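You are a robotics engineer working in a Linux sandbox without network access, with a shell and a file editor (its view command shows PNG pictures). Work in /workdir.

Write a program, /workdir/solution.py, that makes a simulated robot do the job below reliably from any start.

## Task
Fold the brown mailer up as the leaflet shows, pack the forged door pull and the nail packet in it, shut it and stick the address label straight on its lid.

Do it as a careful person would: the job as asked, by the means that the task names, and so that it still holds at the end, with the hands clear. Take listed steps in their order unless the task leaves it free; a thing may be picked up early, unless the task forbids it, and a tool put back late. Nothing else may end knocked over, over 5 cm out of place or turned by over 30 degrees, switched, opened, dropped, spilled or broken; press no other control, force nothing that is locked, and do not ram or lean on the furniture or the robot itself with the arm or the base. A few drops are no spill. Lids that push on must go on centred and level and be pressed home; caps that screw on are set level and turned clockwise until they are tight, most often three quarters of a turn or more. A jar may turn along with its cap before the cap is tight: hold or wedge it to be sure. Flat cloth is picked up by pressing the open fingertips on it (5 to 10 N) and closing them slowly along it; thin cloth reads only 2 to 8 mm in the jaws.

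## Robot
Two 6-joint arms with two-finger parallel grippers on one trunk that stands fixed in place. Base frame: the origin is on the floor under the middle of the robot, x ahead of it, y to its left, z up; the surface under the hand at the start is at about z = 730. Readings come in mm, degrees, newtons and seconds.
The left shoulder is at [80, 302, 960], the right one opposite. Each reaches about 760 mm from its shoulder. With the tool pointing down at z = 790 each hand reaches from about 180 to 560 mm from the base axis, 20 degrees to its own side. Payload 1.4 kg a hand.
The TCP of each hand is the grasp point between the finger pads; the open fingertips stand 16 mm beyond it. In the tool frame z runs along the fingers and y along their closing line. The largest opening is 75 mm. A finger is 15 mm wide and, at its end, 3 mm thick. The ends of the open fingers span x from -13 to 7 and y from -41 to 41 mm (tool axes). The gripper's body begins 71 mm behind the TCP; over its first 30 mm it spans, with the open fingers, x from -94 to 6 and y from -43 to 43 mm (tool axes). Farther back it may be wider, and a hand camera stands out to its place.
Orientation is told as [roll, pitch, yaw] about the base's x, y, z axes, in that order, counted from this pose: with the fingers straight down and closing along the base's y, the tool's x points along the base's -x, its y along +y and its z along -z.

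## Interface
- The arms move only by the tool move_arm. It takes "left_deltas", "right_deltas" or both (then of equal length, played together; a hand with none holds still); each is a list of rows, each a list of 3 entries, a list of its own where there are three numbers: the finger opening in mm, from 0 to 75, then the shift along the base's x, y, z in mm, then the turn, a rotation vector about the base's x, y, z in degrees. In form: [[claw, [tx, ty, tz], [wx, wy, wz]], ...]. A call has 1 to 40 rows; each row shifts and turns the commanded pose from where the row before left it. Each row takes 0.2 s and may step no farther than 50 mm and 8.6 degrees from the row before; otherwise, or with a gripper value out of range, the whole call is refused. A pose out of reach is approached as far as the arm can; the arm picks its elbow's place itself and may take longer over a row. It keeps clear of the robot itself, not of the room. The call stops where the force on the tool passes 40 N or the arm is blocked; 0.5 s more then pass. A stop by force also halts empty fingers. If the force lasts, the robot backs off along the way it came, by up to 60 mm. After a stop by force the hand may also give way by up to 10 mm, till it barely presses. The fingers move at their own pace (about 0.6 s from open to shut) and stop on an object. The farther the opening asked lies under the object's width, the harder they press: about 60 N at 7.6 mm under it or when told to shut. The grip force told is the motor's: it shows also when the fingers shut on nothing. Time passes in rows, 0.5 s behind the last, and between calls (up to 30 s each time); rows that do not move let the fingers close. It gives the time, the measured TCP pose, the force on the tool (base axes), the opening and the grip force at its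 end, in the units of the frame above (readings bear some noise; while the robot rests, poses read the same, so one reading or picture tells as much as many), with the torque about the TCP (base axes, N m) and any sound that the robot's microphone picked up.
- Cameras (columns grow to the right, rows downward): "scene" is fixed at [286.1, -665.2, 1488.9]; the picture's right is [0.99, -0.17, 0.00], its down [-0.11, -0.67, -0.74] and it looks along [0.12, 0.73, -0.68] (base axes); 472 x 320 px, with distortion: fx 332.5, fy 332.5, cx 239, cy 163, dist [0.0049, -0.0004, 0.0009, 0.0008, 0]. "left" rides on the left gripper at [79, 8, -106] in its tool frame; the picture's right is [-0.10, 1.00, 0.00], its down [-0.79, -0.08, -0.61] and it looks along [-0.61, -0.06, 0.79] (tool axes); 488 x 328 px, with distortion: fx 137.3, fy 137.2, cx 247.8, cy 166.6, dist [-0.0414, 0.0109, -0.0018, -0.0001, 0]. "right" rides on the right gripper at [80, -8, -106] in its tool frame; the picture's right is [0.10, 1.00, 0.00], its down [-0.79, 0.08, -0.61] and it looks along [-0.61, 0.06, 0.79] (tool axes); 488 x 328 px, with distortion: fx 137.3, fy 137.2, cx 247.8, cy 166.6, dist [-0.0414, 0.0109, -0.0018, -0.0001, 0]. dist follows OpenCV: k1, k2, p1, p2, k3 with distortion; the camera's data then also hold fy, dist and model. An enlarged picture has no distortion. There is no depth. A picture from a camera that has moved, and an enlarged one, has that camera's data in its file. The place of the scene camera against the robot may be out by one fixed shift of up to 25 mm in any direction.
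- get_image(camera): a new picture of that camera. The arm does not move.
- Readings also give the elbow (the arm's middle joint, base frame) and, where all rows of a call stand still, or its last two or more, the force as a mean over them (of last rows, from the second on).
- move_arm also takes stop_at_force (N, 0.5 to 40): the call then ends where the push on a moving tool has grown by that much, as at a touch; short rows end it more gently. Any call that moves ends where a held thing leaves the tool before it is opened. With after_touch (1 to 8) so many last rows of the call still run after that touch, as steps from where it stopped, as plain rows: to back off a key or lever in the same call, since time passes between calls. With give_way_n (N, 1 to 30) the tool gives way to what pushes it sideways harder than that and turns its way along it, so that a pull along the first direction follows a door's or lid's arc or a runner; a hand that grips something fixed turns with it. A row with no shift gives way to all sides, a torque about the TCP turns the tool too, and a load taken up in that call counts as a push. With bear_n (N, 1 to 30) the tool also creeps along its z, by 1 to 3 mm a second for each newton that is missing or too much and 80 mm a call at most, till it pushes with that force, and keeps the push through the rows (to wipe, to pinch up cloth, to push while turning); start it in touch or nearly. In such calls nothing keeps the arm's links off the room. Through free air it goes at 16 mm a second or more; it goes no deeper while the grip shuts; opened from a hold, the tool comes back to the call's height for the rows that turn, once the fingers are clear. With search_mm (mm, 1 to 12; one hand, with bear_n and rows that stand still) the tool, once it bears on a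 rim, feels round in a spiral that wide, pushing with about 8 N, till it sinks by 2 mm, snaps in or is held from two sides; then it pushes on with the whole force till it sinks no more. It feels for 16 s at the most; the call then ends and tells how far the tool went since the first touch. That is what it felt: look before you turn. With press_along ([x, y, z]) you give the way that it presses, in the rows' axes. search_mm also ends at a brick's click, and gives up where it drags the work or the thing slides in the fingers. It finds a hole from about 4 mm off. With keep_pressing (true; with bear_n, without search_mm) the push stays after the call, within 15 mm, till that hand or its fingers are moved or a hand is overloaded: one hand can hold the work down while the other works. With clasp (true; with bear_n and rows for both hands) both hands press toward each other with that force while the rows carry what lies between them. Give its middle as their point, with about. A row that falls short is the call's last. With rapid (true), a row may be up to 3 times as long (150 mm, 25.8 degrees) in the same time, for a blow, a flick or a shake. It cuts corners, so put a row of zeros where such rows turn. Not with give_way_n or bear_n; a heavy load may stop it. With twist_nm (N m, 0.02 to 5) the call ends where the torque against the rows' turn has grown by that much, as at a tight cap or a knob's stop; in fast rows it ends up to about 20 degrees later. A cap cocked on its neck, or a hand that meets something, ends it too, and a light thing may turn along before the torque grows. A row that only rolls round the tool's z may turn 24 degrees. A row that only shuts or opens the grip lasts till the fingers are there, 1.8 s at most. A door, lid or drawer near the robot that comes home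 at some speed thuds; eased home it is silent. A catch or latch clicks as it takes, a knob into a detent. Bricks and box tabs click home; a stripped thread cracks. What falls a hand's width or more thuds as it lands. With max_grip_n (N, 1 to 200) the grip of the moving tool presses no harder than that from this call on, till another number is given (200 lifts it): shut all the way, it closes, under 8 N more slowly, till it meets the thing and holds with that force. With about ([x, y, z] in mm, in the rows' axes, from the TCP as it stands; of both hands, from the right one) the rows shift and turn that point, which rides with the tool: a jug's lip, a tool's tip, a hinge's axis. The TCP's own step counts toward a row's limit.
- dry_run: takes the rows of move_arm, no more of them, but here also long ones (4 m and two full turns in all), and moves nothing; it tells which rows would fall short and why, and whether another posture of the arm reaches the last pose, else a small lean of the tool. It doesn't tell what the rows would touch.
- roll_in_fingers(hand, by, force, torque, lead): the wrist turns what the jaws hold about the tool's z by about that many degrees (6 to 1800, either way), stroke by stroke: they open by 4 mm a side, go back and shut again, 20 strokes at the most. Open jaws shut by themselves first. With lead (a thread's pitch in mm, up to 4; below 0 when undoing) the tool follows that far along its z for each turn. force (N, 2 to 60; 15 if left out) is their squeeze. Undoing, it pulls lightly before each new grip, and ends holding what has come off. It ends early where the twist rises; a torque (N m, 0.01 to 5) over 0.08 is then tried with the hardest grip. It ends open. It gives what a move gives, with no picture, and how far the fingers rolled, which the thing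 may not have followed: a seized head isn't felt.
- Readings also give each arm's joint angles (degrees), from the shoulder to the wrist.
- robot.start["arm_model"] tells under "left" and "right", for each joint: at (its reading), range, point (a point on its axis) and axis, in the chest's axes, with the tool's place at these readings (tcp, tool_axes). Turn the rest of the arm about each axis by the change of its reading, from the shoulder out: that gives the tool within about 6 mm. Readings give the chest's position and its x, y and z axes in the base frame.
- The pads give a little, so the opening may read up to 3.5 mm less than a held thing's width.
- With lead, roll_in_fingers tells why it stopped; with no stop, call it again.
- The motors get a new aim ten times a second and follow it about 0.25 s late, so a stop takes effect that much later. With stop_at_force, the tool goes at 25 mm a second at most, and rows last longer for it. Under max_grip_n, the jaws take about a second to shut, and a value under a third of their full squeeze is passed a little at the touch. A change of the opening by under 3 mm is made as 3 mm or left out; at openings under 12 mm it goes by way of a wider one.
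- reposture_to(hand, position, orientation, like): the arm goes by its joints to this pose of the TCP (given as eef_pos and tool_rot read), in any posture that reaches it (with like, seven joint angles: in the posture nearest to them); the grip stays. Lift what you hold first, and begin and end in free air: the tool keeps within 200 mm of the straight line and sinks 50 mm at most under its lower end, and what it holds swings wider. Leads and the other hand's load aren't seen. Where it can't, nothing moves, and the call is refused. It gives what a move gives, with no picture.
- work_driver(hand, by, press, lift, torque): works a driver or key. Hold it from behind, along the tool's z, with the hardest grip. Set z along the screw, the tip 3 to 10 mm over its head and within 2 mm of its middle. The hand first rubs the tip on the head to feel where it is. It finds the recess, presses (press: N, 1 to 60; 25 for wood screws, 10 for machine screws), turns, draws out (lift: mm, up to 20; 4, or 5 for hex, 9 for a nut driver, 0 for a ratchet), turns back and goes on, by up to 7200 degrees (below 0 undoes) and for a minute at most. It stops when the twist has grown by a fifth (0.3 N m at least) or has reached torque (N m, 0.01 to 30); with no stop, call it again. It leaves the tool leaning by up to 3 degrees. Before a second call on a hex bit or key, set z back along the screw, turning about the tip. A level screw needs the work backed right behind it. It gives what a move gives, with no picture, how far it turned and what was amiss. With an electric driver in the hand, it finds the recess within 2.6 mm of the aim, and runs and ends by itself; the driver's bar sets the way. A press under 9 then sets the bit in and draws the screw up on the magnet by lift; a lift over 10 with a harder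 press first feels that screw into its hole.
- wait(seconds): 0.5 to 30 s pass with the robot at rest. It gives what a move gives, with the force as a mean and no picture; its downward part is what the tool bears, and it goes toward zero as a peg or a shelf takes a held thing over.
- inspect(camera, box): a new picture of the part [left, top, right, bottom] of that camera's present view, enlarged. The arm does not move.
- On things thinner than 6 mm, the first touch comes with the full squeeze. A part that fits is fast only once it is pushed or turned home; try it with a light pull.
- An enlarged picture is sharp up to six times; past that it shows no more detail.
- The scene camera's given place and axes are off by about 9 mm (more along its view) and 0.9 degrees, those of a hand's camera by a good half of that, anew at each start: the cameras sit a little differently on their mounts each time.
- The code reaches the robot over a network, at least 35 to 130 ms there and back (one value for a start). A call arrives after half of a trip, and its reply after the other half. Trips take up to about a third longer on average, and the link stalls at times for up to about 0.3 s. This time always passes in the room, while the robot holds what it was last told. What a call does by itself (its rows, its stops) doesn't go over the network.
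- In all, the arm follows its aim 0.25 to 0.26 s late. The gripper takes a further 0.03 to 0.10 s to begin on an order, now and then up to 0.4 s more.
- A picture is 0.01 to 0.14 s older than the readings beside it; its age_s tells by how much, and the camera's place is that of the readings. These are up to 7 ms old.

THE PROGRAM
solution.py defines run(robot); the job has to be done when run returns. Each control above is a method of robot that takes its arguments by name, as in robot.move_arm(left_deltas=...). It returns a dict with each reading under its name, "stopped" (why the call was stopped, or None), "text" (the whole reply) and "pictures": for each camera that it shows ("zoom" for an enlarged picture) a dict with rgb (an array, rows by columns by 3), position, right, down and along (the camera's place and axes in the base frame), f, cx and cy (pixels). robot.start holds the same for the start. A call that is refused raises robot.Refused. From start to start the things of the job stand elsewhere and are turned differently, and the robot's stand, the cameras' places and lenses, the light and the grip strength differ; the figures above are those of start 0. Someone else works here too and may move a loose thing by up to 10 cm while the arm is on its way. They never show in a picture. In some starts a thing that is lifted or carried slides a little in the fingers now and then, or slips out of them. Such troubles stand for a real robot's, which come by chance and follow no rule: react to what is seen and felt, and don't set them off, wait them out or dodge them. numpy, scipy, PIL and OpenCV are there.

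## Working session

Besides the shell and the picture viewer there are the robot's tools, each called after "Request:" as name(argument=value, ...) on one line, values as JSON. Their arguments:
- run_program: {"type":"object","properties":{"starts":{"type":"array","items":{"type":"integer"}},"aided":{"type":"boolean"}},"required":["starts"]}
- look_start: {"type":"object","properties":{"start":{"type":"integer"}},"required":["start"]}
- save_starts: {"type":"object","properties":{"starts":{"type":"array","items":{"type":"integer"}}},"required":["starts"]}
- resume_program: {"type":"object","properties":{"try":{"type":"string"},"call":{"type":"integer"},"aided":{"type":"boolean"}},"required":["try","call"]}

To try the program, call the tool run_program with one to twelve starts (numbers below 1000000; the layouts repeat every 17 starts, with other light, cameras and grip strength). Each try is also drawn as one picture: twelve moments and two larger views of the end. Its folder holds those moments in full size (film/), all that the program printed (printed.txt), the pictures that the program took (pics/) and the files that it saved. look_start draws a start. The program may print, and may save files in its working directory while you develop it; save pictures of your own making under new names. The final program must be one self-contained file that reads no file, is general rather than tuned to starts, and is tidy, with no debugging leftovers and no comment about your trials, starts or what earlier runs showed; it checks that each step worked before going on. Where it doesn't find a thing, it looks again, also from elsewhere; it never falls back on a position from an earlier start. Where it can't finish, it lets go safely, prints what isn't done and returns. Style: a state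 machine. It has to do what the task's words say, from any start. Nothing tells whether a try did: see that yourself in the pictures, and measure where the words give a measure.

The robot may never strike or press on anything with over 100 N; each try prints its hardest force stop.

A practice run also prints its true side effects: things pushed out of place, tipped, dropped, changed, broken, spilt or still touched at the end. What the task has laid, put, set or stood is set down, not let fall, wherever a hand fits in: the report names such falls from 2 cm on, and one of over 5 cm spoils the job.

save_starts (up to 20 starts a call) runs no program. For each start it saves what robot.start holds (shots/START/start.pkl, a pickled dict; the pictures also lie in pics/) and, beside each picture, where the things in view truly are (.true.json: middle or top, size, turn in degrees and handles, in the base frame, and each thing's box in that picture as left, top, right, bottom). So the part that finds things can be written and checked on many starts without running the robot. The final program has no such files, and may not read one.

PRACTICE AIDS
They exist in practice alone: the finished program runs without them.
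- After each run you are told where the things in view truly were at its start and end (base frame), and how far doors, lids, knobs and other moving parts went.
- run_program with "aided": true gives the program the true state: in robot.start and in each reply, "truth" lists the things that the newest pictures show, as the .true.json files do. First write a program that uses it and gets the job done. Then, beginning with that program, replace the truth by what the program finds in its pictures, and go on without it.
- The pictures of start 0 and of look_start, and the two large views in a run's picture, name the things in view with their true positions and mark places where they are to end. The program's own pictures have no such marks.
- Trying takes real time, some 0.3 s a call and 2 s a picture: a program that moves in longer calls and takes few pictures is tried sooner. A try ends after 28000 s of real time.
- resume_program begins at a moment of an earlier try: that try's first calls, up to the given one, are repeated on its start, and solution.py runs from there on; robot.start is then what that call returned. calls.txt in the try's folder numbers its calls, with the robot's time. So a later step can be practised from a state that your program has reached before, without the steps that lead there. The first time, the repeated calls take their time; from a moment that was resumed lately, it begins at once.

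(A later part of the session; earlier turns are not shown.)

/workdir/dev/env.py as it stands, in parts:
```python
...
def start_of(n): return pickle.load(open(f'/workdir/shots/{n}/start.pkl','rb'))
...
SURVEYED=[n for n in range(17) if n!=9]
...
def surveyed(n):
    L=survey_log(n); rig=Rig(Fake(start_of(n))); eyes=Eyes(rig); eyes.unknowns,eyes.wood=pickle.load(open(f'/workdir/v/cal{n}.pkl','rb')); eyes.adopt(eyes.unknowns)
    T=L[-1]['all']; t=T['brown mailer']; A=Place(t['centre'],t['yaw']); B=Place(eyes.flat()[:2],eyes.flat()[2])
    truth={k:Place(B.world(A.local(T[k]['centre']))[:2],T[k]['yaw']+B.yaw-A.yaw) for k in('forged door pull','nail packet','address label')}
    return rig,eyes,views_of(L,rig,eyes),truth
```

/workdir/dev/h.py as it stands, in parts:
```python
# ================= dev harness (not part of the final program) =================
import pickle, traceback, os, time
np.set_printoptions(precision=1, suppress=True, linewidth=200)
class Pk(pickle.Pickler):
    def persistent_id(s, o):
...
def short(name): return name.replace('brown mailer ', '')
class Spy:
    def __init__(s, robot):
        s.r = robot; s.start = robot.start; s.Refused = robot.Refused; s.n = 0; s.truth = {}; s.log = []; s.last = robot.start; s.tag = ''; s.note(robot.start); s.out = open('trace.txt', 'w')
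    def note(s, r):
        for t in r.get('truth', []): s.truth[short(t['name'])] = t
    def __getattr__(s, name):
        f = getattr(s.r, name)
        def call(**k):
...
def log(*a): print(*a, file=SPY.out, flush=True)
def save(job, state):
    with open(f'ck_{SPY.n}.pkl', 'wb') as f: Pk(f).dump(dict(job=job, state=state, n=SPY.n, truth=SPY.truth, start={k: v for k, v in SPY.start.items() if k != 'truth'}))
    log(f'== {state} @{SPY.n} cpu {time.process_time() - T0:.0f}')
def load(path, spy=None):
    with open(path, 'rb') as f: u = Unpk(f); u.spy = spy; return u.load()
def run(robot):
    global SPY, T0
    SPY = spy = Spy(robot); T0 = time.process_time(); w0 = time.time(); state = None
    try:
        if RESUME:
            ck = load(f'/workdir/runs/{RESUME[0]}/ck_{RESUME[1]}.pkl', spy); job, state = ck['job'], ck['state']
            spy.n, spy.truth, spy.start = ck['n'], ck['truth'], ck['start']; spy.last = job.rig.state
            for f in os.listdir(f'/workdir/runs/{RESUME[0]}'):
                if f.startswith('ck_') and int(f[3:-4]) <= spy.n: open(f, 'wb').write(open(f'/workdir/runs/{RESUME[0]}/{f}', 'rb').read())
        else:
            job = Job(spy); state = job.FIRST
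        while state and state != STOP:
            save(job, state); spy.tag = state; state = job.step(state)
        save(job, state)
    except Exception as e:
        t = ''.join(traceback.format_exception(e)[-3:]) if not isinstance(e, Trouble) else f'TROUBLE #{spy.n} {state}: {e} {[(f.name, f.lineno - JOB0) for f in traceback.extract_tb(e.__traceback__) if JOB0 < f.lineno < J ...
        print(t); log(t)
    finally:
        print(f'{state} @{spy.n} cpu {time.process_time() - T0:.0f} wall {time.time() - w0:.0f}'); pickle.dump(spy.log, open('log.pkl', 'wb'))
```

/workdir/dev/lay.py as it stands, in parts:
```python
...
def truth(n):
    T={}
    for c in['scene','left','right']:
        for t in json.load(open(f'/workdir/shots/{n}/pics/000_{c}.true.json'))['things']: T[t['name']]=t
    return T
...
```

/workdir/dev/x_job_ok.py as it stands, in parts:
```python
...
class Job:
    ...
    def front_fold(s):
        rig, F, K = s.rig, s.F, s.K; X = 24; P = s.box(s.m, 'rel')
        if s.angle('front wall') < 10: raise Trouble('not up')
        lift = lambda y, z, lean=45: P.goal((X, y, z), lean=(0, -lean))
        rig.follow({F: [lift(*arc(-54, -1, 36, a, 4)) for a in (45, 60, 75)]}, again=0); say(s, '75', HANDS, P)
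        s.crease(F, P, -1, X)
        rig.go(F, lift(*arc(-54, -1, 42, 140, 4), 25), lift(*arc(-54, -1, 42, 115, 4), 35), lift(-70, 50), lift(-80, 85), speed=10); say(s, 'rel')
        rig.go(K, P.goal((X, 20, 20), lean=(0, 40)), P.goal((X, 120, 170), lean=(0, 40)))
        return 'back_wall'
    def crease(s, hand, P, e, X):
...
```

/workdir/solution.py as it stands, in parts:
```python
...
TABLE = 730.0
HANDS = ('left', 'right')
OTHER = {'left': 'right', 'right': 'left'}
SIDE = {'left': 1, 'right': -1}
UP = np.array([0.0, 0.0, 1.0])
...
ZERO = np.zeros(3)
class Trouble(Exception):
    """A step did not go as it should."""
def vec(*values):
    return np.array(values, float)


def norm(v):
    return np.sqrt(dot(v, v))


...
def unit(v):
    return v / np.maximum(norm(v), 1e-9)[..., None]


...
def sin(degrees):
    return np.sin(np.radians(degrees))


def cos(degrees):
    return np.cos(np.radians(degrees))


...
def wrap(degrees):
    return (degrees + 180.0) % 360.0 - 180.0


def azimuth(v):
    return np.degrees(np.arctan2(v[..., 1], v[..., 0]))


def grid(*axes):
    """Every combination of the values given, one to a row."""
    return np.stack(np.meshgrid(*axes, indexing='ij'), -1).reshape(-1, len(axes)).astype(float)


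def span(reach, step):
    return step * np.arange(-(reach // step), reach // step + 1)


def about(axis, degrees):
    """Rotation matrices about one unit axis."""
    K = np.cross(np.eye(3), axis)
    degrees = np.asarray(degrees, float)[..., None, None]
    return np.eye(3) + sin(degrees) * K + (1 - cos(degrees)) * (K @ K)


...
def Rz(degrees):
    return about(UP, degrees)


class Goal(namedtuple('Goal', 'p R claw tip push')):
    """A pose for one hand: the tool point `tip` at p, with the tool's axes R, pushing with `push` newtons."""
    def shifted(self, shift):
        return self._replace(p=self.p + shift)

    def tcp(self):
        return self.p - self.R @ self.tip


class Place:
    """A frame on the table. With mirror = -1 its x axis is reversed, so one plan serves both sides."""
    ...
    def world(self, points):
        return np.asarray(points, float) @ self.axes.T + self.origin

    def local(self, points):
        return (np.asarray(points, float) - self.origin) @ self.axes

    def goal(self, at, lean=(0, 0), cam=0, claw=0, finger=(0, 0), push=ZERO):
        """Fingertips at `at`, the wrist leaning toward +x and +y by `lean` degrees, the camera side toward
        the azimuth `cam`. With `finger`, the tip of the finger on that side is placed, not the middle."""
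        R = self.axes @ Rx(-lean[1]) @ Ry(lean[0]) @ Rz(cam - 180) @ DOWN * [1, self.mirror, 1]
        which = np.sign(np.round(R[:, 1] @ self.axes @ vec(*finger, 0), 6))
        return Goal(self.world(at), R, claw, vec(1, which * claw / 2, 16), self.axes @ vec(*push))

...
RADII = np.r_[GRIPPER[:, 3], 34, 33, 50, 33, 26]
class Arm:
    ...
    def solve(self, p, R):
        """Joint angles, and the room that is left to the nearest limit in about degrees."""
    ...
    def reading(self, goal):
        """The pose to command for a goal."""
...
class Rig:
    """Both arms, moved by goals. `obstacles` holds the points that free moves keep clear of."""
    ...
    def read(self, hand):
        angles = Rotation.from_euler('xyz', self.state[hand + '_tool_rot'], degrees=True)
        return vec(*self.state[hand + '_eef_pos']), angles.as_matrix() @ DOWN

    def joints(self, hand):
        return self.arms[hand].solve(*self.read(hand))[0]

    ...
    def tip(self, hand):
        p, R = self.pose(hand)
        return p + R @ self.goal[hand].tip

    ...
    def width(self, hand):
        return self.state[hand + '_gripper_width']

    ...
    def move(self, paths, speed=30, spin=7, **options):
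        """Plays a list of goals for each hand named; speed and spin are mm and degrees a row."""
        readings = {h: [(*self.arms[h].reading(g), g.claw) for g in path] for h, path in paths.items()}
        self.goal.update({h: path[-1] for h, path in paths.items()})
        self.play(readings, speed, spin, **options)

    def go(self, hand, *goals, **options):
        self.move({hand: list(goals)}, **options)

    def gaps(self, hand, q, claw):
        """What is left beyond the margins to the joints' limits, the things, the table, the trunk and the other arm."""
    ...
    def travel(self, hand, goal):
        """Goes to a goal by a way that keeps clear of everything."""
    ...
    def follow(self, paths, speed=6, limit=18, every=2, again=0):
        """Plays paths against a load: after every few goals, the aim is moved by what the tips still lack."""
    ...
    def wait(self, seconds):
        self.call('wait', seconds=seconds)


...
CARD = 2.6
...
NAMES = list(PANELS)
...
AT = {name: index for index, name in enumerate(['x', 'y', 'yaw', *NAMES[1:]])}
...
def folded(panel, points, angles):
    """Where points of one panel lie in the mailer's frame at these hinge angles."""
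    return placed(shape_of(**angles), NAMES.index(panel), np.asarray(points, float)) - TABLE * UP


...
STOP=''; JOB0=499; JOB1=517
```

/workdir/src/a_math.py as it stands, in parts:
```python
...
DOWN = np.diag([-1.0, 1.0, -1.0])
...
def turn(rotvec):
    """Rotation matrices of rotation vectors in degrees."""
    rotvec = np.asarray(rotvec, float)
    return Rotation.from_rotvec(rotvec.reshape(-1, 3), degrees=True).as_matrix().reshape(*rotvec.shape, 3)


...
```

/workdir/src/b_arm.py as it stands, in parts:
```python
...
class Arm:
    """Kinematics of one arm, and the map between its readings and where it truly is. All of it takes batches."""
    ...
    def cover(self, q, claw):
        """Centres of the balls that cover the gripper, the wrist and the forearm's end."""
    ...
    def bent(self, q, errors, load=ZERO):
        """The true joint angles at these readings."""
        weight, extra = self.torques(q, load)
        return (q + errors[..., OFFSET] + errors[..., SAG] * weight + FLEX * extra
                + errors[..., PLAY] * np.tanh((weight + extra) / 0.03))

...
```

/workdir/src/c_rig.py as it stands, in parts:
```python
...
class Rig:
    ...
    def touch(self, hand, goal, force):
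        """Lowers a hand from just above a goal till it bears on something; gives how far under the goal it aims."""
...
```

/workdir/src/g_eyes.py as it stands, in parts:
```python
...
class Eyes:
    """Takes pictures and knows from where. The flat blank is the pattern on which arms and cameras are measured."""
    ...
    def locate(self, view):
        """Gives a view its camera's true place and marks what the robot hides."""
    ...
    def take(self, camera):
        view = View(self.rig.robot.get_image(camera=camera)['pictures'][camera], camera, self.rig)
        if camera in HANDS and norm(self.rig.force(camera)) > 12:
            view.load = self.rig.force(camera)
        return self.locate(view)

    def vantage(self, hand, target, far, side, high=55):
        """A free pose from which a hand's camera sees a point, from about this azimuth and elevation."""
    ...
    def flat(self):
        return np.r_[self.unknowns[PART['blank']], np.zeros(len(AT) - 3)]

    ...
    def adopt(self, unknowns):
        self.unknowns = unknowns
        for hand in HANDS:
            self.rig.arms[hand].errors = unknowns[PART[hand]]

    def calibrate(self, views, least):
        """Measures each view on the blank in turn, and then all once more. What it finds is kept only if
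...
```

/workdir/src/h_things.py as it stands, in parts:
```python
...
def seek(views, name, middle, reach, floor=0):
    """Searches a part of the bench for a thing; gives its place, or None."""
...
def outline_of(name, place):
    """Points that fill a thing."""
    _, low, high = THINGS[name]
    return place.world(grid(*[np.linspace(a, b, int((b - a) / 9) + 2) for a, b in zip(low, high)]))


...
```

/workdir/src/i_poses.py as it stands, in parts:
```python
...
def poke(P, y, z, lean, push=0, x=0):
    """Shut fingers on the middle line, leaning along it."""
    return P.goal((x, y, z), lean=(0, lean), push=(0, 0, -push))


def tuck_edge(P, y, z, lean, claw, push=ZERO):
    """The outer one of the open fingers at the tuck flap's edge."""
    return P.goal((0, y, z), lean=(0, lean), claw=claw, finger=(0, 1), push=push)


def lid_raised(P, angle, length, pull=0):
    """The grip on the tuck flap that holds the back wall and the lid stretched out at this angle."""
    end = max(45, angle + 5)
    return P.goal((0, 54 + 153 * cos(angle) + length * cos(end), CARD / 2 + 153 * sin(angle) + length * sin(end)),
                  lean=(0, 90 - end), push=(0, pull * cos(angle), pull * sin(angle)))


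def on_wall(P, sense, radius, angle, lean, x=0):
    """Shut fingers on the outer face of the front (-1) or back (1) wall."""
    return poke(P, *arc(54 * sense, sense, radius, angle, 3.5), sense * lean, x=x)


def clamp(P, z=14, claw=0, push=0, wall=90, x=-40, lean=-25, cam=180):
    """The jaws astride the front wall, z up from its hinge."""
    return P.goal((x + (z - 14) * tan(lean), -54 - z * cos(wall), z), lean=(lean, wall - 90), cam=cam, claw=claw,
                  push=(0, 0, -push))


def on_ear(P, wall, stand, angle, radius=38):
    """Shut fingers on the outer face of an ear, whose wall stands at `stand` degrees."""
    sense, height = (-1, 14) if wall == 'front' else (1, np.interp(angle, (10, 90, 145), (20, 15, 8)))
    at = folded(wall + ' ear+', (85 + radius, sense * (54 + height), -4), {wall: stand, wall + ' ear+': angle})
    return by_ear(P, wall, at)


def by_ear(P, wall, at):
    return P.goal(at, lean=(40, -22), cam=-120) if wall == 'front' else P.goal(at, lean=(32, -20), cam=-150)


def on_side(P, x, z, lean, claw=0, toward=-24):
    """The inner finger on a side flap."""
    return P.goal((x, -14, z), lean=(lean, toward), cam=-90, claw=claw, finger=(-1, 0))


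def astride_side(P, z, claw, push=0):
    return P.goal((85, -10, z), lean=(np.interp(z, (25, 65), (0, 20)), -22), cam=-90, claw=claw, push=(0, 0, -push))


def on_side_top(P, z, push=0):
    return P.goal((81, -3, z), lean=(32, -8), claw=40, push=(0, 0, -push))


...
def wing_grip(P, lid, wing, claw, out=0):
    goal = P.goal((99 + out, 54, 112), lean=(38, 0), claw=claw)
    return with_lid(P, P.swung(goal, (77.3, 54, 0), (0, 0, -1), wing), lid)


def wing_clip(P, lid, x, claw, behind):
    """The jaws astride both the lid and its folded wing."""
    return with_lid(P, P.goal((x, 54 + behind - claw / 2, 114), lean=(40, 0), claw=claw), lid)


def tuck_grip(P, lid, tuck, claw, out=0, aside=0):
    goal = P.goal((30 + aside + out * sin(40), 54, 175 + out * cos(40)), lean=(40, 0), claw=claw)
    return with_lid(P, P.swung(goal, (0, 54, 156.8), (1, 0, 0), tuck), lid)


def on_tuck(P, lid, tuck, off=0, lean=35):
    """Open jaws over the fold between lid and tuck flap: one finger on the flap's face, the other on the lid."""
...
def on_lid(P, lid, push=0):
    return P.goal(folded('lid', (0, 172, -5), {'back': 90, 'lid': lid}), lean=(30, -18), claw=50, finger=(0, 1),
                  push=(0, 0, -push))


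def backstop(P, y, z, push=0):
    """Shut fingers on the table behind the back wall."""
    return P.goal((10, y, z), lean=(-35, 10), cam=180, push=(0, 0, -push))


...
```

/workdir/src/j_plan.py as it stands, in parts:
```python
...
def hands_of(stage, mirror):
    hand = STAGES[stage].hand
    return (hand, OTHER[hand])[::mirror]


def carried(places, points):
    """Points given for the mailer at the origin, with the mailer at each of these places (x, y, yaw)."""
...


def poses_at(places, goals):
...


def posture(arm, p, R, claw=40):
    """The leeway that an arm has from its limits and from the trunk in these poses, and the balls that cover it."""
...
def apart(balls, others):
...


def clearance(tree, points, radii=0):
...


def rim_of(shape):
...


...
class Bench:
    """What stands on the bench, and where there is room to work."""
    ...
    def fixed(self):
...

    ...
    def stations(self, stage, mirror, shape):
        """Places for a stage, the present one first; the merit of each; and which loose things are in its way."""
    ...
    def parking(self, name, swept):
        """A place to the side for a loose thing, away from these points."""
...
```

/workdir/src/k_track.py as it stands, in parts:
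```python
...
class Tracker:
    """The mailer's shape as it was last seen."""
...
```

```bash
cd /workdir && cat > src/x_hands.py <<'E'


# ---------------------------------------------------------------- what all steps share

# Where a hand looks from at first: x, y (toward its own side), height, lean ahead and aside, and camera side.
SURVEY = [(330, 170, 290, -20, 0, 180), (400, 330, 290, -15, 0, 100), (360, 300, 160, -35, 45, -135),
          (360, 240, 130, -10, 30, -90), (380, 60, 160, -20, 50, -120), (280, -40, 240, -40, 20, -165),
          (420, -40, 130, -50, -20, -165), (380, 80, 130, -5, -15, 120), (440, 20, 160, -15, 50, 30),
          (260, 100, 160, 25, 55, 135), (330, 480, 220, -10, 0, 120)]
# Small panels far from the middle, by which the flat blank is dragged.
DRAG_POINTS = vec((110, 80), (-110, 80), (110, -80), (-110, -80), (170, 0), (-170, 0), (0, 232), (98, 168), (-98, 168))
# For each thing to pack: its y in the box, the fingertips' height on it, the opening, its width in the jaws, and
# the hand's lean across it.
Packing = namedtuple('Packing', 'y height claw width tilt')
PACKING = {'pull': Packing(25, 13, 40, 9.3, -9), 'packet': Packing(-16, 4, 58, 35.7, 0)}


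class Worker:
    """Looks, lets go, and moves the mailer and the loose things about. `mirror` tells the side that is worked on."""

    def __init__(self, robot):
        self.rig = Rig(robot)
        self.eyes = Eyes(self.rig)
        self.bench = self.tracker = None
        self.mirror, self.packed = 1, []

    def hinge(self, name):
        return name.replace('*', '+' if self.mirror > 0 else '-')

    def angle(self, name):
        return self.tracker.shape[AT[self.hinge(name)]]

    def lid_lean(self):
        return self.angle('back') + self.angle('lid') - 90

    def place(self):
        return Place(self.tracker.shape, self.tracker.shape[2], self.mirror)

    def look(self, expected=(), slide=8):
        """Sees how the mailer stands. `expected` names the hinges that have moved, with their likely angles."""
        self.views = self.tracker.look({self.hinge(name): angle for name, angle in dict(expected).items()}, slide)
        self.map_obstacles()
        return self.place()

    def map_obstacles(self, without=None):
        self.rig.obstacles = cKDTree(np.r_[self.bench.points(without), self.tracker.points()])

    def watch(self, expected=(), slide=8):
        """Takes both hands back to where they see the whole mailer, and looks."""
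        for name, angle in dict(expected).items():
            self.tracker.shape[AT[self.hinge(name)]] = angle
        self.map_obstacles()
        points = self.tracker.points()
        middle = (points.min(0) + points.max(0)) / 2
        far = 150 + 0.85 * norm(points - middle).max()
        for hand in sorted(HANDS, key=lambda h: -SIDE[h] * self.rig.tip(h)[1]):
            self.rig.travel(hand, self.eyes.vantage(hand, middle, far, 125 * SIDE[hand]))
        return self.look(expected, slide)

    def let_go(self, hand):
        """Opens a hand a little and draws it back the way it points."""
        rig = self.rig
        rig.command[hand] = rig.read(hand)
        p, R = rig.pose(hand)
        here = Goal(p, R, min(75, rig.width(hand) + 18), ZERO, ZERO)
        rig.go(hand, here, here, max_grip_n=200)
        if rig.gaps(hand, rig.joints(hand)[None], here.claw)[0, 1:4].min() < 0:
            rig.go(hand, here.shifted(-45 * R[:, 2] + 15 * UP), speed=12)
        rig.cargo[hand] = np.zeros((0, 3))

    def station(self, stage, *mirrors):
        """Brings the mailer to a place that suits a stage; gives the hand that works and the other."""
        for attempt in range(12):
            self.watch(slide=25 if attempt else 8)
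            shape = self.tracker.shape
            options = [(mirror, *self.bench.stations(stage, mirror, shape)) for mirror in mirrors]
            self.mirror, places, merit, blocked = max(options, key=lambda option: option[2].max())
            mirrors = [self.mirror]
            best = merit.argmax() if merit[0] < merit.max() - 2 - 0.3 * attempt else 0
            legs, in_way = self.bench.way(shape, places[best]) if best else ([places[:1]], [])
            in_way += [name for name in blocked if blocked[name][best]]
            if in_way:
                swept = carried(np.concatenate(legs), rim_of(shape)).reshape(-1, 3)
                self.transfer(in_way[0], lambda: self.bench.parking(in_way[0], swept))
            elif best:
                path = legs[0] if norm((legs[0][-1] - legs[0][0]) / (12, 12, 3)) > 1 else legs[1]
                (self.carry if self.angle('front') > 45 else self.drag)(path)
            else:
                return hands_of(stage, self.mirror)
        raise Trouble('the mailer does not get to its place')

    def drag(self, path):
        """Slides the flat blank along as much of a path as two fingertips can take it."""
        rig = self.rig
        points = carried(path, np.c_[DRAG_POINTS, np.full(len(DRAG_POINTS), TABLE + 2)])
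        things, axes, leeway, balls = cKDTree(self.bench.points()), {}, {}, {}
        for hand, arm in rig.arms.items():
            axes[hand] = Rz(azimuth(arm.shoulder - points)) @ Place(ZERO, 0).goal(ZERO, lean=(4, 0)).R
            leeway[hand], balls[hand] = posture(arm, points - axes[hand] @ vec(1, 0, 16), axes[hand], 0)
            leeway[hand] = np.min([leeway[hand], clearance(things, balls[hand], RADII) - 6,
                                   points[..., 0] - self.bench.edge - 5], 0)
        spread = norm(DRAG_POINTS[:, None] - DRAG_POINTS)
        worst = np.minimum.accumulate(np.minimum(np.minimum(leeway['left'][:, :, None], leeway['right'][:, None]),
                                                 apart(balls['left'][:, :, None], balls['right'][:, None]) - 4))
        count = (worst > 0).sum(0) * (spread > 150)
        pair = np.unravel_index((count + worst[-1].clip(0, 10) / 20 + spread.clip(0, 270) / 300).argmax(), count.shape)
        if count[pair] < 2:
            raise Trouble('no hold on the blank')
        ways = {h: [Goal(p, R, 0, vec(1, 0, 16), ZERO) for p, R in zip(points[:count[pair], k], axes[h][:, k])]
                for h, k in zip(HANDS, pair)}
        self.approach({h: way[0].shifted(50 * UP) for h, way in ways.items()})
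        rig.move({h: [way[0].shifted(10 * UP)] for h, way in ways.items()})
        rig.move({h: [way[0]._replace(push=-18 * UP)] for h, way in ways.items()}, speed=4)
        rig.move({h: [b._replace(push=10 * unit(b.p - a.p) - 18 * UP) for a, b in zip(way, way[1:])]
                  for h, way in ways.items()}, speed=10)
        rig.move({h: [way[-1].shifted(z * UP) for z in (6, 50)] for h, way in ways.items()})
        self.tracker.shape[:3] = path[0] + 0.88 * (path[count[pair] - 1] - path[0])

    def carry(self, path):
        """Takes the box by its front wall along as much of a path as one hand can."""
        rig, things = self.rig, cKDTree(self.bench.points())
        z, claw = (28, 34) if self.packed else (14, 44)
        grips = [dict(x=x, lean=lean, cam=cam, wall=self.angle('front'))
                 for x in (0, -30, 30) for lean in (10, -10, 25, -25) for cam in (0, 180)]
        origin, choices = Place(ZERO, 0), []
        for hand, arm in rig.arms.items():
            low, high = ([posture(arm, *poses_at(path, [clamp(origin, height, **grip) for grip in grips]))
                          for height in (z, 85)])
            leeway = np.minimum(low[0], clearance(things, low[1], RADII) - 8)
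            worst = np.minimum(np.minimum.accumulate(leeway), np.minimum(high[0], high[0][0]))
            choices += [(k + min(worst[k, g], 12) / 13 - g / 300, hand, grips[g], k) for k, g in np.argwhere(worst > 2)]
        _, hand, grip, last = max(choices, key=lambda choice: choice[0], default=(0, None, None, 0))
        if not last:
            raise Trouble('no hold on the box')
        places = [Place(place, place[2]) for place in path[:last + 1]]
        self.take_wall(hand, places[0], z, claw, **grip)
        rig.go(hand, *[clamp(P, z, **grip).shifted(3 * UP) for P in places], clamp(places[-1], z, **grip),
               speed=15, spin=5)
        self.tracker.shape[:3] = path[last]
        self.leave_wall(hand, places[-1], z, claw, **grip)

    def approach(self, goals):
        """Takes both hands to their goals, the one first that is the less in the other's way."""
        def room(hand):
            end = self.rig.arms[hand].solve(*self.rig.arms[hand].reading(goals[hand]))[0]
            return self.rig.gaps(hand, end[None], goals[hand].claw)[0, -1]

        for hand in sorted(goals, key=room, reverse=True):
            self.rig.travel(hand, goals[hand])

    def take_wall(self, hand, P, z, claw, **grip):
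        self.rig.travel(hand, clamp(P, 85, claw, **grip))
        self.rig.go(hand, clamp(P, 62, claw, **grip))
        self.rig.go(hand, clamp(P, z, claw, **grip), speed=12)
        if not 1 < self.rig.grip(hand, 0) < 6:
            raise Trouble('the front wall is not in the jaws')

    def leave_wall(self, hand, P, z, claw, **grip):
        self.rig.go(hand, clamp(P, z, **grip), speed=5)
        self.rig.grip(hand, claw - 4)
        self.rig.go(hand, clamp(P, 85, claw - 4, **grip))

    def spot(self, name):
        """Finds a loose thing anew from close by, first where it was and then all about."""
        last = self.bench.places[name]
        hand = 'left' if last.xy[1] > 0 else 'right'
        for far, reach, sides in ((200, 150, (150, 100)), (360, 330, (170, 90, 130))):
            views = []
            for side in sides:
                target = last.origin + THINGS[name].high[2] * UP
                self.rig.travel(hand, self.eyes.vantage(hand, target, far, side * SIDE[hand], 68))
                views.append(self.eyes.take(hand))
            place = seek(views, name, last.xy, (reach, reach))
            if place:
                self.bench.places[name], last = place, place
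                self.map_obstacles()
                if far < 300:
                    return hand, place
        raise Trouble(f'the {name} is not where it was')

    def transfer(self, name, where, floor=0):
        """Picks a loose thing up and sets it down at the place that `where` gives."""
        rig, (_, height, claw, width, tilt) = self.rig, PACKING[name]
        hand, source = self.spot(name)
        self.map_obstacles(without=name)
        target = where()
        options = [(Place(source.xy, source.yaw + flip), dict(lean=(lean, tilt), cam=cam))
                   for flip in (0, 180) for cam in (0, 180) for lean in range(-30, 31, 10)]
        goals = [P.goal((0, 0, height + z), **grip) for at, grip in options for P in (at, target) for z in (0, 85)]
        leeway, balls = posture(rig.arms[hand], np.array([g.tcp() for g in goals]), np.array([g.R for g in goals]), claw)
        room = np.minimum(leeway, clearance(rig.obstacles, balls[:, 10:], RADII[10:])).reshape(-1, 4).min(1)
        source, grip = options[(room.clip(None, 12) - [abs(grip['lean'][0]) / 10 for _, grip in options]).argmax()]
        rig.travel(hand, source.goal((0, 0, 75), claw=75, **grip))
        again = seek([self.eyes.take(hand)], name, source.xy, (110, 110))
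        if again and norm(again.xy - source.xy) > 12:
            self.bench.places[name] = again
            raise Trouble(f'the {name} has been moved')
        rig.go(hand, source.goal((0, 0, 42), claw=claw, **grip))
        rig.go(hand, source.goal((0, 0, height), claw=claw, **grip), speed=10)
        if abs(rig.grip(hand, 0) - width) > 4:
            raise Trouble(f'the {name} is not in the jaws')
        held = rig.goal[hand]
        rig.cargo[hand] = (outline_of(name, source)[::4] - held.tcp()) @ held.R
        rig.go(hand, held.shifted(72 * UP), speed=15)
        down = target.goal((0, 0, height + floor), **grip)
        rig.travel(hand, down.shifted(72 * UP))
        self.eyes.take(hand), self.eyes.take(OTHER[hand])
        rig.go(hand, down.shifted(10 * UP), speed=10)
        rig.go(hand, down.shifted(-1.5 * UP), speed=3)
        if abs(rig.width(hand) - width) > 4:
            raise Trouble(f'the {name} has slipped out of the jaws')
        rig.cargo[hand] = np.zeros((0, 3))
        self.bench.places[name] = target
        rig.grip(hand, width + 14)
        rig.go(hand, down.shifted(75 * UP)._replace(claw=width + 14))
E
cat > src/y_job.py <<'E'


# ---------------------------------------------------------------- the job

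class Job(Worker):
    """The state machine. Each state looks first, does what is left of its step, checks it and names the next."""

    FIRST = 'survey'

    def survey(self):
        rig, eyes, views = self.rig, self.eyes, []
        unseen = grid(np.arange(150, 800, 20), span(600, 20), [0])
        unseen[:, 2] = TABLE + np.maximum(np.where(unseen[:, 1] < -40, 80, 35), 2 * (unseen[:, 0] - 540)).clip(0, 330)
        rig.obstacles = cKDTree(unseen)

        def aloft(hand, x, y, z, ahead, aside, cam):
            return Place(ZERO, 0).goal((x, SIDE[hand] * y, z), (ahead, SIDE[hand] * aside), SIDE[hand] * cam, 75)

        rig.travel('right', aloft('right', *SURVEY[1]))
        for hand in HANDS:
            for pose in SURVEY:
                rig.travel(hand, aloft(hand, *pose))
                views.append(eyes.take(hand))
        if not eyes.calibrate([*views, eyes.take('scene')], 3):
            raise Trouble('the flat blank is not found')
        views = [eyes.locate(view) for view in views]
        places = {name: seek(views, name, (440, 0), (270, 600)) for name in THINGS}
        for name, place in places.items():
            if not place:
                raise Trouble(f'the {name} is not found')
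        self.bench, self.tracker = Bench(rig, views, places), Tracker(eyes)
        return 'curl_lid'

    def curl_lid(self):
        """Lifts the tuck flap's edge by friction. The set that this leaves in the lid lets the blank be rocked."""
        rig, (front, back) = self.rig, self.station('walls', 1, -1)
        P = self.place()
        self.approach({front: poke(P, 5, 50, -25), back: tuck_edge(P, 263, 50, 10, 36)})
        P = self.look()
        rig.move({front: [poke(P, 5, 9, -25)], back: [tuck_edge(P, 262, 12, 10, 36)]})
        rig.go(front, poke(P, 5, 3, -25), poke(P, 5, 2, -25, 20), speed=5)
        depth = rig.touch(back, tuck_edge(P, 260, 0, 10, 36), 6)
        log('depth', depth, 'tip', P.local(rig.tip(back)), P.local(rig.tip(front)))
        rig.go(back, tuck_edge(P, 253, -depth, 10, 36, (0, -12, 0)), speed=4)
        angles = np.outer((3, 6, 9, 12, 16, 20, 24, 28, 32, 35), (1, 1.73, 1.93))
        lengths = vec(51, 104.5, 43.8)
        rig.go(back, *[tuck_edge(P, 54 + lengths @ cos(a), CARD / 2 + lengths @ sin(a), 10, 36,
                                 (0, -11 * cos(a[2]), -11 * sin(a[2]))) for a in angles], speed=8)
        rig.wait(2)
        rig.go(back, tuck_edge(P, 190, 200, 10, 36), tuck_edge(P, 240, 200, 10, 36), speed=20)
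        rig.go(front, poke(P, 0, 45, -25))
        self.watch({'back': 6, 'lid': 8})
        if folded('tuck', (0, 253, 0), self.angles())[2] < 12:
            raise Trouble('the lid has not lifted')
        return 'front_wall'

    def angles(self):
        return dict(zip(NAMES[1:], self.tracker.shape[3:]))

    def front_wall(self):
        rig, (front, back) = self.rig, hands_of('walls', self.mirror)
        P = self.watch()
        if self.angle('front') < 45:
            self.approach({front: poke(P, -130, 40, -50, x=24), back: poke(P, 170, 80, 10)})
            rig.go(back, poke(P, 170, 3, 10), poke(P, 170, 3, 10, 8), speed=12)
            rig.go(front, poke(P, -115, 7, -50, x=24), poke(P, -78, 7, -50, x=24), speed=10)
            rig.go(back, poke(P, 170, 50, 10), poke(P, 22, 60, 40, x=24), speed=20)
            rig.go(back, poke(P, 22, 3, 40, x=24), poke(P, 22, 2, 40, 25, x=24), speed=8)
            P = self.look({'front': 25})
            if self.angle('front') < 10:
                raise Trouble('no finger has got under the front wall')
            rig.follow(front, [on_wall(P, -1, 36, angle, 45, 24) for angle in (45, 60, 75)])
        else:
            self.approach({front: poke(P, -95, 60, -45, x=24), back: poke(P, 22, 60, 40, x=24)})
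            rig.go(back, poke(P, 22, 3, 40, x=24), poke(P, 22, 2, 40, 25, x=24), speed=8)
            rig.go(front, on_wall(P, -1, 40, self.angle('front') - 15, 45, 24))
        P = self.crease(front, 'front', 24)
        rig.go(front, on_wall(P, -1, 42, 140, 25, 24), on_wall(P, -1, 42, 115, 35, 24), poke(P, -70, 50, -45, x=24),
               poke(P, -90, 80, -45, x=24), speed=10)
        rig.go(back, poke(P, 25, 20, 40, x=24), poke(P, 90, 110, 40, x=24))
        self.watch({'front': 90})
        if self.angle('front') < 84:
            raise Trouble('the front wall does not stay upright')
        return 'raise_lid'

    def crease(self, hand, wall, x):
        """Folds a long wall far over and holds it there, so that it springs back to upright."""
        sense, P = 1 if wall == 'back' else -1, self.place()
        self.rig.follow(hand, [on_wall(P, sense, *step, x) for step in (
            (40, 90, 45), (41, 105, 42), (43, 120, 35), (43, 132, 28), (43, 140, 24))], limit=22, again=1)
        P = self.look({wall: 138})
        self.rig.follow(hand, [on_wall(P, sense, 43, angle, 23, x) for angle in (140, 148, 156, 162, 164, 164)],
                        speed=4, limit=25, every=1, pause=1.5, onward=True)
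        self.rig.wait(8)
        return P

    def raise_lid(self):
        """Pulls the lid and the back wall up by the tuck flap, which gives the back wall's fold a first set."""
        rig, (front, back) = self.rig, hands_of('walls', self.mirror)
        P = self.watch()
        self.approach({front: poke(P, 5, 80, -20), back: tuck_edge(P, 268, 70, 35, 50)})
        rig.move({front: [poke(P, 5, 9, -20)], back: [tuck_edge(P, 266, 30, 35, 50)]})
        rig.go(front, poke(P, 5, 3, -20), poke(P, 5, 2, -20, 28), speed=5)
        rig.go(back, tuck_edge(P, 262, 7, 38, 50), tuck_edge(P, 238, 6, 45, 50), speed=10)
        rig.goal[back] = rig.goal[back]._replace(tip=vec(1, 0, 16))
        if not 1 < rig.grip(back, 0) < 6:
            raise Trouble('the tuck flap is not in the jaws')
        length = norm(P.local(rig.tip(back))[1:] - (208, 16))
        rig.go(back, *[lid_raised(P, angle, length, 12) for angle in (12, *range(20, 91, 10))], speed=12)
        rig.wait(3)
        rig.go(back, lid_raised(P, 70, length))
        rig.grip(back, 50)
        rig.go(back, P.goal((0, 125, 215), lean=(0, 20), claw=50), poke(P, 230, 200, 35))
        rig.go(front, poke(P, 2, 15, -20), poke(P, -20, 80, -24))
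        self.watch({'back': 40, 'lid': 5})
        if self.angle('back') < 22:
            raise Trouble('the back wall has not risen')
        return 'back_wall'

    def back_wall(self):
        rig, (front, back) = self.rig, hands_of('walls', self.mirror)
        P = self.watch()
        self.approach({front: poke(P, 5, 80, -20), back: poke(P, 215, 70, 50)})
        rig.go(front, poke(P, 5, 9, -20))
        rig.go(front, poke(P, 5, 3, -20), poke(P, 5, 2, -20, 28), speed=5)
        rig.go(back, poke(P, 160, 25, 55), poke(P, 100, 14, 55), speed=20)
        rig.follow(back, [on_wall(P, 1, 36, angle, 55) for angle in (40, 55, 70, 85)])
        rig.follow(back, [on_wall(P, 1, 40, *step) for step in ((100, 50), (112, 48), (124, 45), (134, 42))],
                   limit=22, again=1)
        rig.wait(4)
        rig.go(back, *[on_wall(P, 1, 40, *step) for step in ((110, 48), (85, 50), (58, 52))], speed=12)
        rig.go(front, poke(P, 2, 15, -22), poke(P, -22, 75, -28), poke(P, -75, 75, -30), speed=20)
        P = self.look({'back': 72, 'lid': -8})
        rig.go(front, poke(P, -75, 30, -32), poke(P, -60, 9, -32), speed=20)
        rig.go(front, poke(P, -58, 0, -32), poke(P, -58, -1, -32, 20), speed=5)
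        P = self.crease(back, 'back', 0)
        rig.go(back, *[on_wall(P, 1, *step) for step in ((42, 145, 25), (40, 125, 40), (38, 105, 50))],
               poke(P, 80, 35, 50), speed=10)
        rig.move({back: [poke(P, 130, 30, 55), poke(P, 170, 45, 52)],
                  front: [poke(P, -64, 10, -32), poke(P, -90, 50, -30)]}, speed=20)
        self.watch({'back': 90, 'lid': -10}, 15)
        if self.angle('back') < 83:
            raise Trouble('the back wall does not stay upright')
        self.mirror = -1
        return 'ears'

    def hold_box(self, hand, z=14, claw=44, push=12):
        """Takes the front wall, sets it upright and holds the box down by it."""
        P = self.place()
        self.take_wall(hand, P, z, claw, wall=self.angle('front'))
        self.rig.go(hand, clamp(P, z, wall=91), clamp(P, z, push=push, wall=91), speed=5, spin=3)
        return self.look({'front': 90})

    def ears(self):
        rig, (work, hold) = self.rig, self.station('side', self.mirror)
        P = self.hold_box(hold)
        for wall, sense in (('front', -1), ('back', 1)):
            stand, start = self.angle(wall), self.angle(wall + ' ear*') - 22
            if start > 55:
                continue
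            ear = lambda angle, radius=38: on_ear(P, wall, stand, angle, radius)
            if sense < 0:
                rig.travel(work, ear(start).shifted(70 * UP))
            else:
                rig.travel(work, by_ear(P, wall, (175, 60, 90)))
                rig.go(work, ear(start + 15, 75).shifted(8 * UP), ear(start, 55))
            rig.go(work, ear(start))
            rig.follow(work, [ear(angle) for angle in [*np.arange(start + 25, 50, 22), 65, 85]], every=3)
            rig.follow(work, [ear(angle) for angle in (100, 115, 130, 145)], again=1)
            rig.wait(9)
            rig.go(work, *[ear(angle) for angle in (120, 100, 75, 55)], by_ear(P, wall, (140, 25 * sense, 25)), speed=12)
            rig.go(work, by_ear(P, wall, (165, 25 * sense, 110)))
            P = self.look({wall + ' ear*': 85})
        self.leave_wall(hold, P, 14, 44)
        self.watch()
        if min(self.angle('front ear*'), self.angle('back ear*')) < 70:
            raise Trouble('an ear does not stay in')
        return 'side_wall'

    def side_wall(self):
        rig, (work, hold) = self.rig, self.station('side', self.mirror)
        P = self.hold_box(hold)
        rig.travel(work, on_side(P, 215, 45, 45, 0, -12))
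        rig.go(hold, clamp(P, wall=86, lean=-33).shifted(22 * UP), speed=10)
        rig.go(work, on_side(P, 205, 12, 50, 0, -12), on_side(P, 172, 10, 55, 0, -12), speed=10)
        rig.go(hold, clamp(P, wall=91), clamp(P, push=15, wall=91), speed=6, spin=3)
        P = self.look({'outer*': 8, 'top*': 4, 'inner*': 4})
        rig.follow(work, [on_side(P, *arc(88.2, 1, 84, angle, 4), 50) for angle in (20, 35, 50, 65, 78, 90)])

        def over(angle, lean):
            return on_side(P, 86 - 30 * sin(angle) + 4 * cos(angle), 54 + 30 * cos(angle) + 2 * sin(angle), lean, 54)

        rig.go(work, over(0, 45), speed=4)
        rig.follow(work, [over(*step) for step in ((20, 42), (40, 38), (60, 34), (80, 30))])
        rig.follow(work, [over(95, 24), over(110, 18)])
        rig.go(work, on_side(P, 56, 34, 8, 54), on_side(P, 60, 18, 0, 50), speed=4)
        P = self.look({'outer*': 90, 'top*': 70, 'inner*': 85})
        clicks = rig.clicks
        rig.go(work, astride_side(P, 11, 32), speed=3)
        rig.go(work, astride_side(P, 10, 22), astride_side(P, 13, 0), astride_side(P, 15, 0), speed=2)
        rig.wait(8)
        rig.go(work, astride_side(P, 14, 0), speed=1, max_grip_n=8)
        rig.wait(1)
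        for z, push in ((11, 10), (8, 15), (6, 18)):
            rig.go(work, astride_side(P, z, 0, push), speed=1)
        rig.go(work, astride_side(P, 7, 0), speed=1, max_grip_n=3)
        rig.wait(1)
        rig.grip(work, 40)
        rig.go(work, astride_side(P, 25, 40), astride_side(P, 68, 40), speed=10, max_grip_n=200)
        log('clicks', rig.clicks - clicks)
        rig.go(work, on_side_top(P, 75))
        rig.go(work, on_side_top(P, 61), speed=5)
        rig.go(work, on_side_top(P, 56, 6), on_side_top(P, 55, 14), on_side_top(P, 55, 22), speed=2)
        rig.go(work, on_side_top(P, 80), speed=10)
        self.leave_wall(hold, P, 14, 44)
        self.watch({'outer*': 90, 'top*': 88, 'inner*': 92, 'front ear*': 90, 'back ear*': 90, 'front': 90, 'back': 90})
        if rig.clicks == clicks:
            raise Trouble('the side wall has not clicked home')
        self.mirror = -self.mirror
        return 'ears' if self.mirror > 0 else 'pack'

    def pack(self):
        name = next(name for name in PACKING if name not in self.packed)
        self.station('wing', self.mirror)
        self.transfer(name, lambda: Place(self.place().world((0, PACKING[name].y, 0)), self.place().yaw), CARD)
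        del self.bench.places[name]
        self.packed.append(name)
        return 'pack' if len(self.packed) < len(PACKING) else 'wing'

    def wing(self):
        rig, (work, hold) = self.rig, self.station('wing', self.mirror)
        P = self.hold_box(hold, 28, 34, 10)
        lid, wing = self.lid_lean(), self.angle('wing*')
        if wing < 45:
            rig.travel(work, wing_grip(P, lid, wing, 44, 60))
            rig.go(work, wing_grip(P, lid, wing, 44), speed=12)
            if not 1 < rig.grip(work, 0) < 6:
                raise Trouble('the wing is not in the jaws')
            rig.go(work, *[wing_grip(P, -4, angle, 0) for angle in (20, 40, 60, 80, 100, 118)], speed=10)
            rig.wait(5)
            rig.go(work, *[wing_grip(P, -4, angle, 0) for angle in (100, 80, 68)], speed=10)
            rig.grip(work, 24)
            rig.go(work, wing_grip(P, -4, 68, 24, 36), speed=15)
            P = self.look({'wing*': 65, 'lid': -4})
            lid = self.lid_lean()
            rig.go(work, wing_clip(P, lid, 135, 36, 9))
        else:
            rig.travel(work, wing_clip(P, lid, 135, 36, 9))
        rig.go(work, wing_clip(P, lid, 100, 36, 9), wing_clip(P, lid, 72, 36, 9), speed=8)
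        rig.go(work, wing_clip(P, lid, 66, 28, 2), wing_clip(P, lid, 46, 26, 2), speed=5)
        rig.go(work, wing_clip(P, lid, 44, 12, 2), speed=2)
        rig.wait(4)
        rig.go(work, *[wing_clip(P, lid, *step) for step in ((44, 28, 4), (70, 34, 7), (135, 40, 9))], speed=8)
        self.leave_wall(hold, P, 28, 34)
        self.watch({'wing*': 95, 'lid': lid})
        if self.angle('wing*') < 88:
            raise Trouble('a wing does not stay in')
        self.mirror = -self.mirror
        return 'wing' if self.mirror > 0 else 'tuck'

    def tuck(self):
        rig, (work, hold) = self.rig, self.station('tuck', 1, -1)
        P = self.hold_box(hold, 28, 34, 10)
        lid, tuck = self.lid_lean(), self.angle('tuck')
        rig.travel(work, tuck_grip(P, lid, tuck, 44, aside=90))
        rig.go(work, tuck_grip(P, lid, tuck, 44), speed=12)
        if not 1 < rig.grip(work, 0) < 6:
            raise Trouble('the tuck flap is not in the jaws')
        rig.go(work, *[tuck_grip(P, *step, 0) for step in ((-8, 30), (-12, 60), (-14, 80), (-15, 95))], speed=10)
        rig.wait(6)
        rig.go(work, tuck_grip(P, -12, 75, 0), tuck_grip(P, -10, 55, 0), speed=10)
        rig.grip(work, 24)
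        rig.go(work, tuck_grip(P, -10, 55, 24, 60), speed=15)
        self.leave_wall(hold, P, 28, 34)
        self.watch({'tuck': 55, 'lid': -8})
        if self.angle('tuck') < 42:
            raise Trouble('the tuck flap does not stay bent')
        return 'shut'

    def shut(self):
        rig, (work, hold) = self.rig, self.station('shut', 1, -1)
        P, lid, tuck = self.place(), self.lid_lean(), self.angle('tuck')
        rig.travel(work, on_tuck(P, lid, tuck, 25, 25))
        rig.go(work, on_tuck(P, lid, tuck, 4, 25), speed=8)
        rig.follow(work, [on_tuck(P, *step, 4) for step in ((5, 57), (18, 59), (30, 61), (40, 64))], speed=10)
        rig.follow(work, [on_tuck(P, 48, 68, 3), on_tuck(P, 52, 74, 3)])
        P = self.look({'lid': 52, 'tuck': 72})
        rig.travel(hold, backstop(P, 90, 45))
        rig.go(hold, backstop(P, 70, 9))
        rig.go(hold, backstop(P, 66, 0), backstop(P, 66, -1, 20), speed=5)
        rig.follow(work, [on_tuck(P, *step) for step in ((55, 84), (57, 94), (58, 102))], speed=5, again=1)
        P = self.look({'lid': 58, 'tuck': 98}, 12)
        rig.follow(work, [on_tuck(P, 59, 106), on_tuck(P, 60, 114)], speed=5, limit=30, again=2)
        P = self.look({'lid': 60, 'tuck': 112})
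        bias = rig.goal[work].p - on_tuck(P, 60, 114).p
        rig.go(work, *[on_tuck(P, *step).shifted(bias) for step in ((65, 114), (70, 112), (74, 110))], speed=3)
        rig.go(work, *[on_lid(P, *step) for step in ((76, 3), (82, 5), (90, 6), (90, 14))], speed=3)
        rig.go(hold, backstop(P, 75, 10), backstop(P, 90, 50), speed=20)
        rig.wait(8)
        rig.go(work, on_lid(P, 70), on_lid(P, 70).shifted(30 * UP))
        self.watch({'lid': 90, 'tuck': 90, 'wing+': 90, 'wing-': 90})
        if self.angle('lid') < 85:
            raise Trouble('the lid does not stay shut')
        return 'done'

    def step(self, state):
        return getattr(self, state)()
E
python3 - <<'E'
p='/workdir/dev/h.py'; s=open(p).read()
s=s.replace("def save(job, state):","""TRUE = {'front': 'front wall', 'back': 'back wall', 'lid': 'lid', 'tuck': 'tuck flap'}
for mark, sd in (('+', 'right'), ('-', 'left')): TRUE.update({k + mark: f'{sd} {v}' for k, v in {'front ear': 'front ear', 'back ear': 'back ear', 'wing': 'lid wing', 'outer': 'outer wall', 'top': 'wall top', 'inner': 'inner wall'}.items()})
def true_shape(T, gauge):
    A, B = gauge; t = T['brown mailer']
    return np.r_[B.world(A.local(t['centre']))[:2], wrap(t['yaw'] + B.yaw - A.yaw), [T.get(TRUE[n], {}).get('now', 0) for n in NAMES[1:]]]
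def brief(shape): return f'({shape[0]:.0f},{shape[1]:.0f},{shape[2]:.0f}) ' + ' '.join(f"{''.join(w[0] for w in n.split())}{n[-1] if n[-1] in '+-' else n[1]}{shape[AT[n]]:.0f}" for n in NAMES[1:] if abs(shape[AT[n]]) > 2.5)
REAL = getattr(Tracker, 'estimate', None)
def estimate(self, views, expected, slide):
    if not hasattr(self, 'gauge'): t = SPY.truth0; self.gauge = Place(t['centre'], t['yaw']), Place(self.eyes.flat(), self.eyes.flat()[2])
    true = true_shape(SPY.truth, self.gauge); fr = [f for f in traceback.extract_stack() if JOB0 < f.lineno < JOB1 and f.filename == traceback.extract_stack()[-1].filename]
    SPY.looks.append(dict(n=SPY.n, where='/'.join(f'{f.name}:{f.lineno - JOB0}' for f in fr[1:-1]), before=self.shape.copy(), expected=expected, slide=slide, true=true, tilt=SPY.truth['brown mailer']['tilt'], unknowns=self.eyes.unknowns, wood=self.eyes.wood, loads=[v.load for v in views]))
    got = true if TRUTH else REAL(self, views, expected, slide); miss = np.r_[(got - true)[:2], wrap(got - true)[2:]]
    log(f'#{SPY.n}', fr[-2].name, brief(true), '' if TRUTH else 'ERR ' + brief(miss)); return got
if HOOK: Tracker.estimate = estimate
def save(job, state):""")
s=s.replace("s.log = [];","s.log = []; s.looks = []; s.truth0 = None;").replace("""        for t in r.get('truth', []): s.truth[short(t['name'])] = t
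""","""        for t in r.get('truth', []): s.truth[short(t['name'])] = t
        if s.tag in ('', 'survey'): s.truth0 = s.truth.get('brown mailer')
""").replace("pickle.dump(spy.log, open('log.pkl', 'wb'))","pickle.dump(spy.log, open('log.pkl', 'wb')); pickle.dump(spy.looks, open('looks.pkl', 'wb'))")
s=s.replace("spy.n, spy.truth, spy.start = ck['n'], ck['truth'], ck['start'];","spy.n, spy.truth, spy.start = ck['n'], ck['truth'], ck['start']; spy.tag = state; spy.truth0 = ck['truth']['brown mailer'];")
s=s.replace("import pickle, traceback, os, time\n","import pickle, traceback, os, time\nHOOK = True\n").replace("while state and state != STOP:","while state and state not in (STOP, 'done'):")
open(p,'w').write(s)
E
cat > b <<'E'
#!/bin/bash
# ./b [RUN CALL] ; env STOP=state, TRUTH=0/1 (act on the true mailer shape), JOB=files of the job (default src/[x-z]*.py)
cd /workdir; cat src/[a-w]*.py > solution.py; J0=$(wc -l < solution.py); cat ${JOB:-src/[xy]*.py} >> solution.py; J1=$(wc -l < solution.py); cat dev/h.py >> solution.py
if [ -n "$1" ]; then echo "RESUME=('$1',$2)" >> solution.py; else echo "RESUME=None" >> solution.py; fi
echo "STOP='$STOP'; TRUTH=${TRUTH:-0}; JOB0=$J0; JOB1=$((J1+1))" >> solution.py; python3 -m pyflakes solution.py 2>/dev/null | head; python3 -c "import ast;ast.parse(open('solution.py').read())"
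E
TRUTH=1 ./b; wc -l solution.py
```

```text
1862 solution.py
```

```bash
cd /workdir && cat > dev/mock.py <<'E'
"""kinematic dry run of src on surveyed layouts: python3 dev/mock.py START..."""
exec(open('/workdir/dev/env.py').read())
import traceback, inspect as I
from multiprocessing import Pool
def log(*a): pass
class Refused(Exception): pass
def where(): return '/'.join(f'{f.name}:{f.lineno}' for f in [f for f in traceback.extract_stack() if '/src/x' in f.filename or '/src/y' in f.filename][-2:])
class Mock:
    Refused=Refused
    def __init__(s,n):
        s.start=start_of(n); s.A={h:Arm(s.start,h) for h in HANDS}; s.n=0; s.bad={}
        s.P={h:(np.array(s.start[h+'_eef_pos']),Rotation.from_euler('xyz',s.start[h+'_tool_rot'],degrees=True).as_matrix()@DOWN) for h in s.A}
        s.r={k:v for k,v in s.start.items() if k!='arm_model'}; s.r['pictures']={}
    def move_arm(s,**k):
        s.r=dict(s.r); s.n+=1; H=[h for h in s.A if k.get(h+'_deltas')]; n=len(k[H[0]+'_deltas']); assert 1<=n<=40; w0=where()
        fr=[f.frame for f in I.stack(0) if f.function=='transfer']; wd=PACKING[fr[0].f_locals['name']].width if fr else 2
        for i in range(n):
            for h in H:
                c,d,w=k[h+'_deltas'][i]; assert 0<=c<=75 and np.linalg.norm(d)<=50.001 and np.linalg.norm(w)<=8.6,(c,d,w)
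                s.P[h]=(s.P[h][0]+d,turn(w)@s.P[h][1]); s.r[h+'_gripper_width']=max(c,wd)
            if i%2 and i<n-1: continue
            S={h:s.A[h].solve(*s.P[h]) for h in s.A}; B={h:s.A[h].cover(S[h][0],s.r[h+'_gripper_width']) for h in s.A}
            v={'gap':apart(B['left'],B['right'])+10}
            for h in H:
                v['room '+h]=S[h][1]-1; v['body '+h]=(B[h][:,0]-RADII+1000*(B[h][:,2]>980)).min()-160
                a=s.job.rig.arms[h]; v['fixed '+h]=clearance(s.fixed,a.cover(a.bent(S[h][0],a.errors),s.r[h+'_gripper_width']),RADII)
            for a,b in v.items():
                if b<0 and b<s.bad.get((w0,a),0): s.bad[w0,a]=round(b)
        for h in H:
            p,R=s.P[h]; s.r[h+'_eef_pos']=p.tolist(); s.r[h+'_tool_rot']=Rotation.from_matrix(R@DOWN).as_euler('xyz',degrees=True).tolist(); s.r[h+'_wrist_force']=[0,0,14]
        s.r['heard']='click'; s.r['t']+=.6+.2*n; return s.r
    def wait(s,seconds): s.n+=1; s.r['t']+=seconds; return s.r
def look(self,expected,slide=8):
    for k,v in expected.items(): self.shape[AT[k]]=v
    return []
Tracker.look=look; Eyes.take=lambda s,c,*a:None
def one(n):
    global seek
    m=Mock(n); job=m.job=Job(m); rig,eyes,V,T=surveyed(n); job.eyes.adopt(eyes.unknowns); W=pickle.load(open(f'/workdir/v/map{n}.pkl','rb'))[1]; t0=time.process_time()
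    job.bench=Bench(job.rig,[v for v in V if v.camera!='scene'],{k:Place(*v) for k,v in W.items()}); job.tracker=Tracker(job.eyes); m.fixed=cKDTree(job.bench.fixed())
    seek=lambda views,name,*a,**k: job.bench.places[name]; state='curl_lid'; o=[]
    for f in ('drag','carry','transfer'):
        def wrapf(*a,f=f,g=getattr(job,f),**k): o.append(f[0].upper()); return g(*a,**k)
        setattr(job,f,wrapf)
    try:
        while state!='done':
            o.append(' '+state[:2]); state=getattr(job,state)()
    except Trouble as e: o.append(f' TROUBLE {e} {[(f.name,f.lineno) for f in traceback.extract_tb(e.__traceback__)[1:-1]]} {job.tracker.shape[:3]}')
    return f"{n} {''.join(o)} | {m.n} calls {m.r['t']:.0f}s cpu {time.process_time()-t0:.0f} {m.bad or ''}"
for r in Pool(2).imap(one,[int(a) for a in sys.argv[1:]] or SURVEYED): print(r,flush=True)
E
OMP_NUM_THREADS=1 python3 dev/mock.py 0 14 2>&1 | tail
```

```text
The above exception was the direct cause of the following exception:

Traceback (most recent call last):
  File "/workdir/dev/mock.py", line 50, in <module>
    for r in Pool(2).imap(one,[int(a) for a in sys.argv[1:]] or SURVEYED): print(r,flush=True)
             ~~~~~~~~~~~~^^^^^^^^^^^^^^^^^^^^^^^^^^^^^^^^^^^^^^^^^^^^^^^^
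ValueError: too many values to unpack (expected 3)
```

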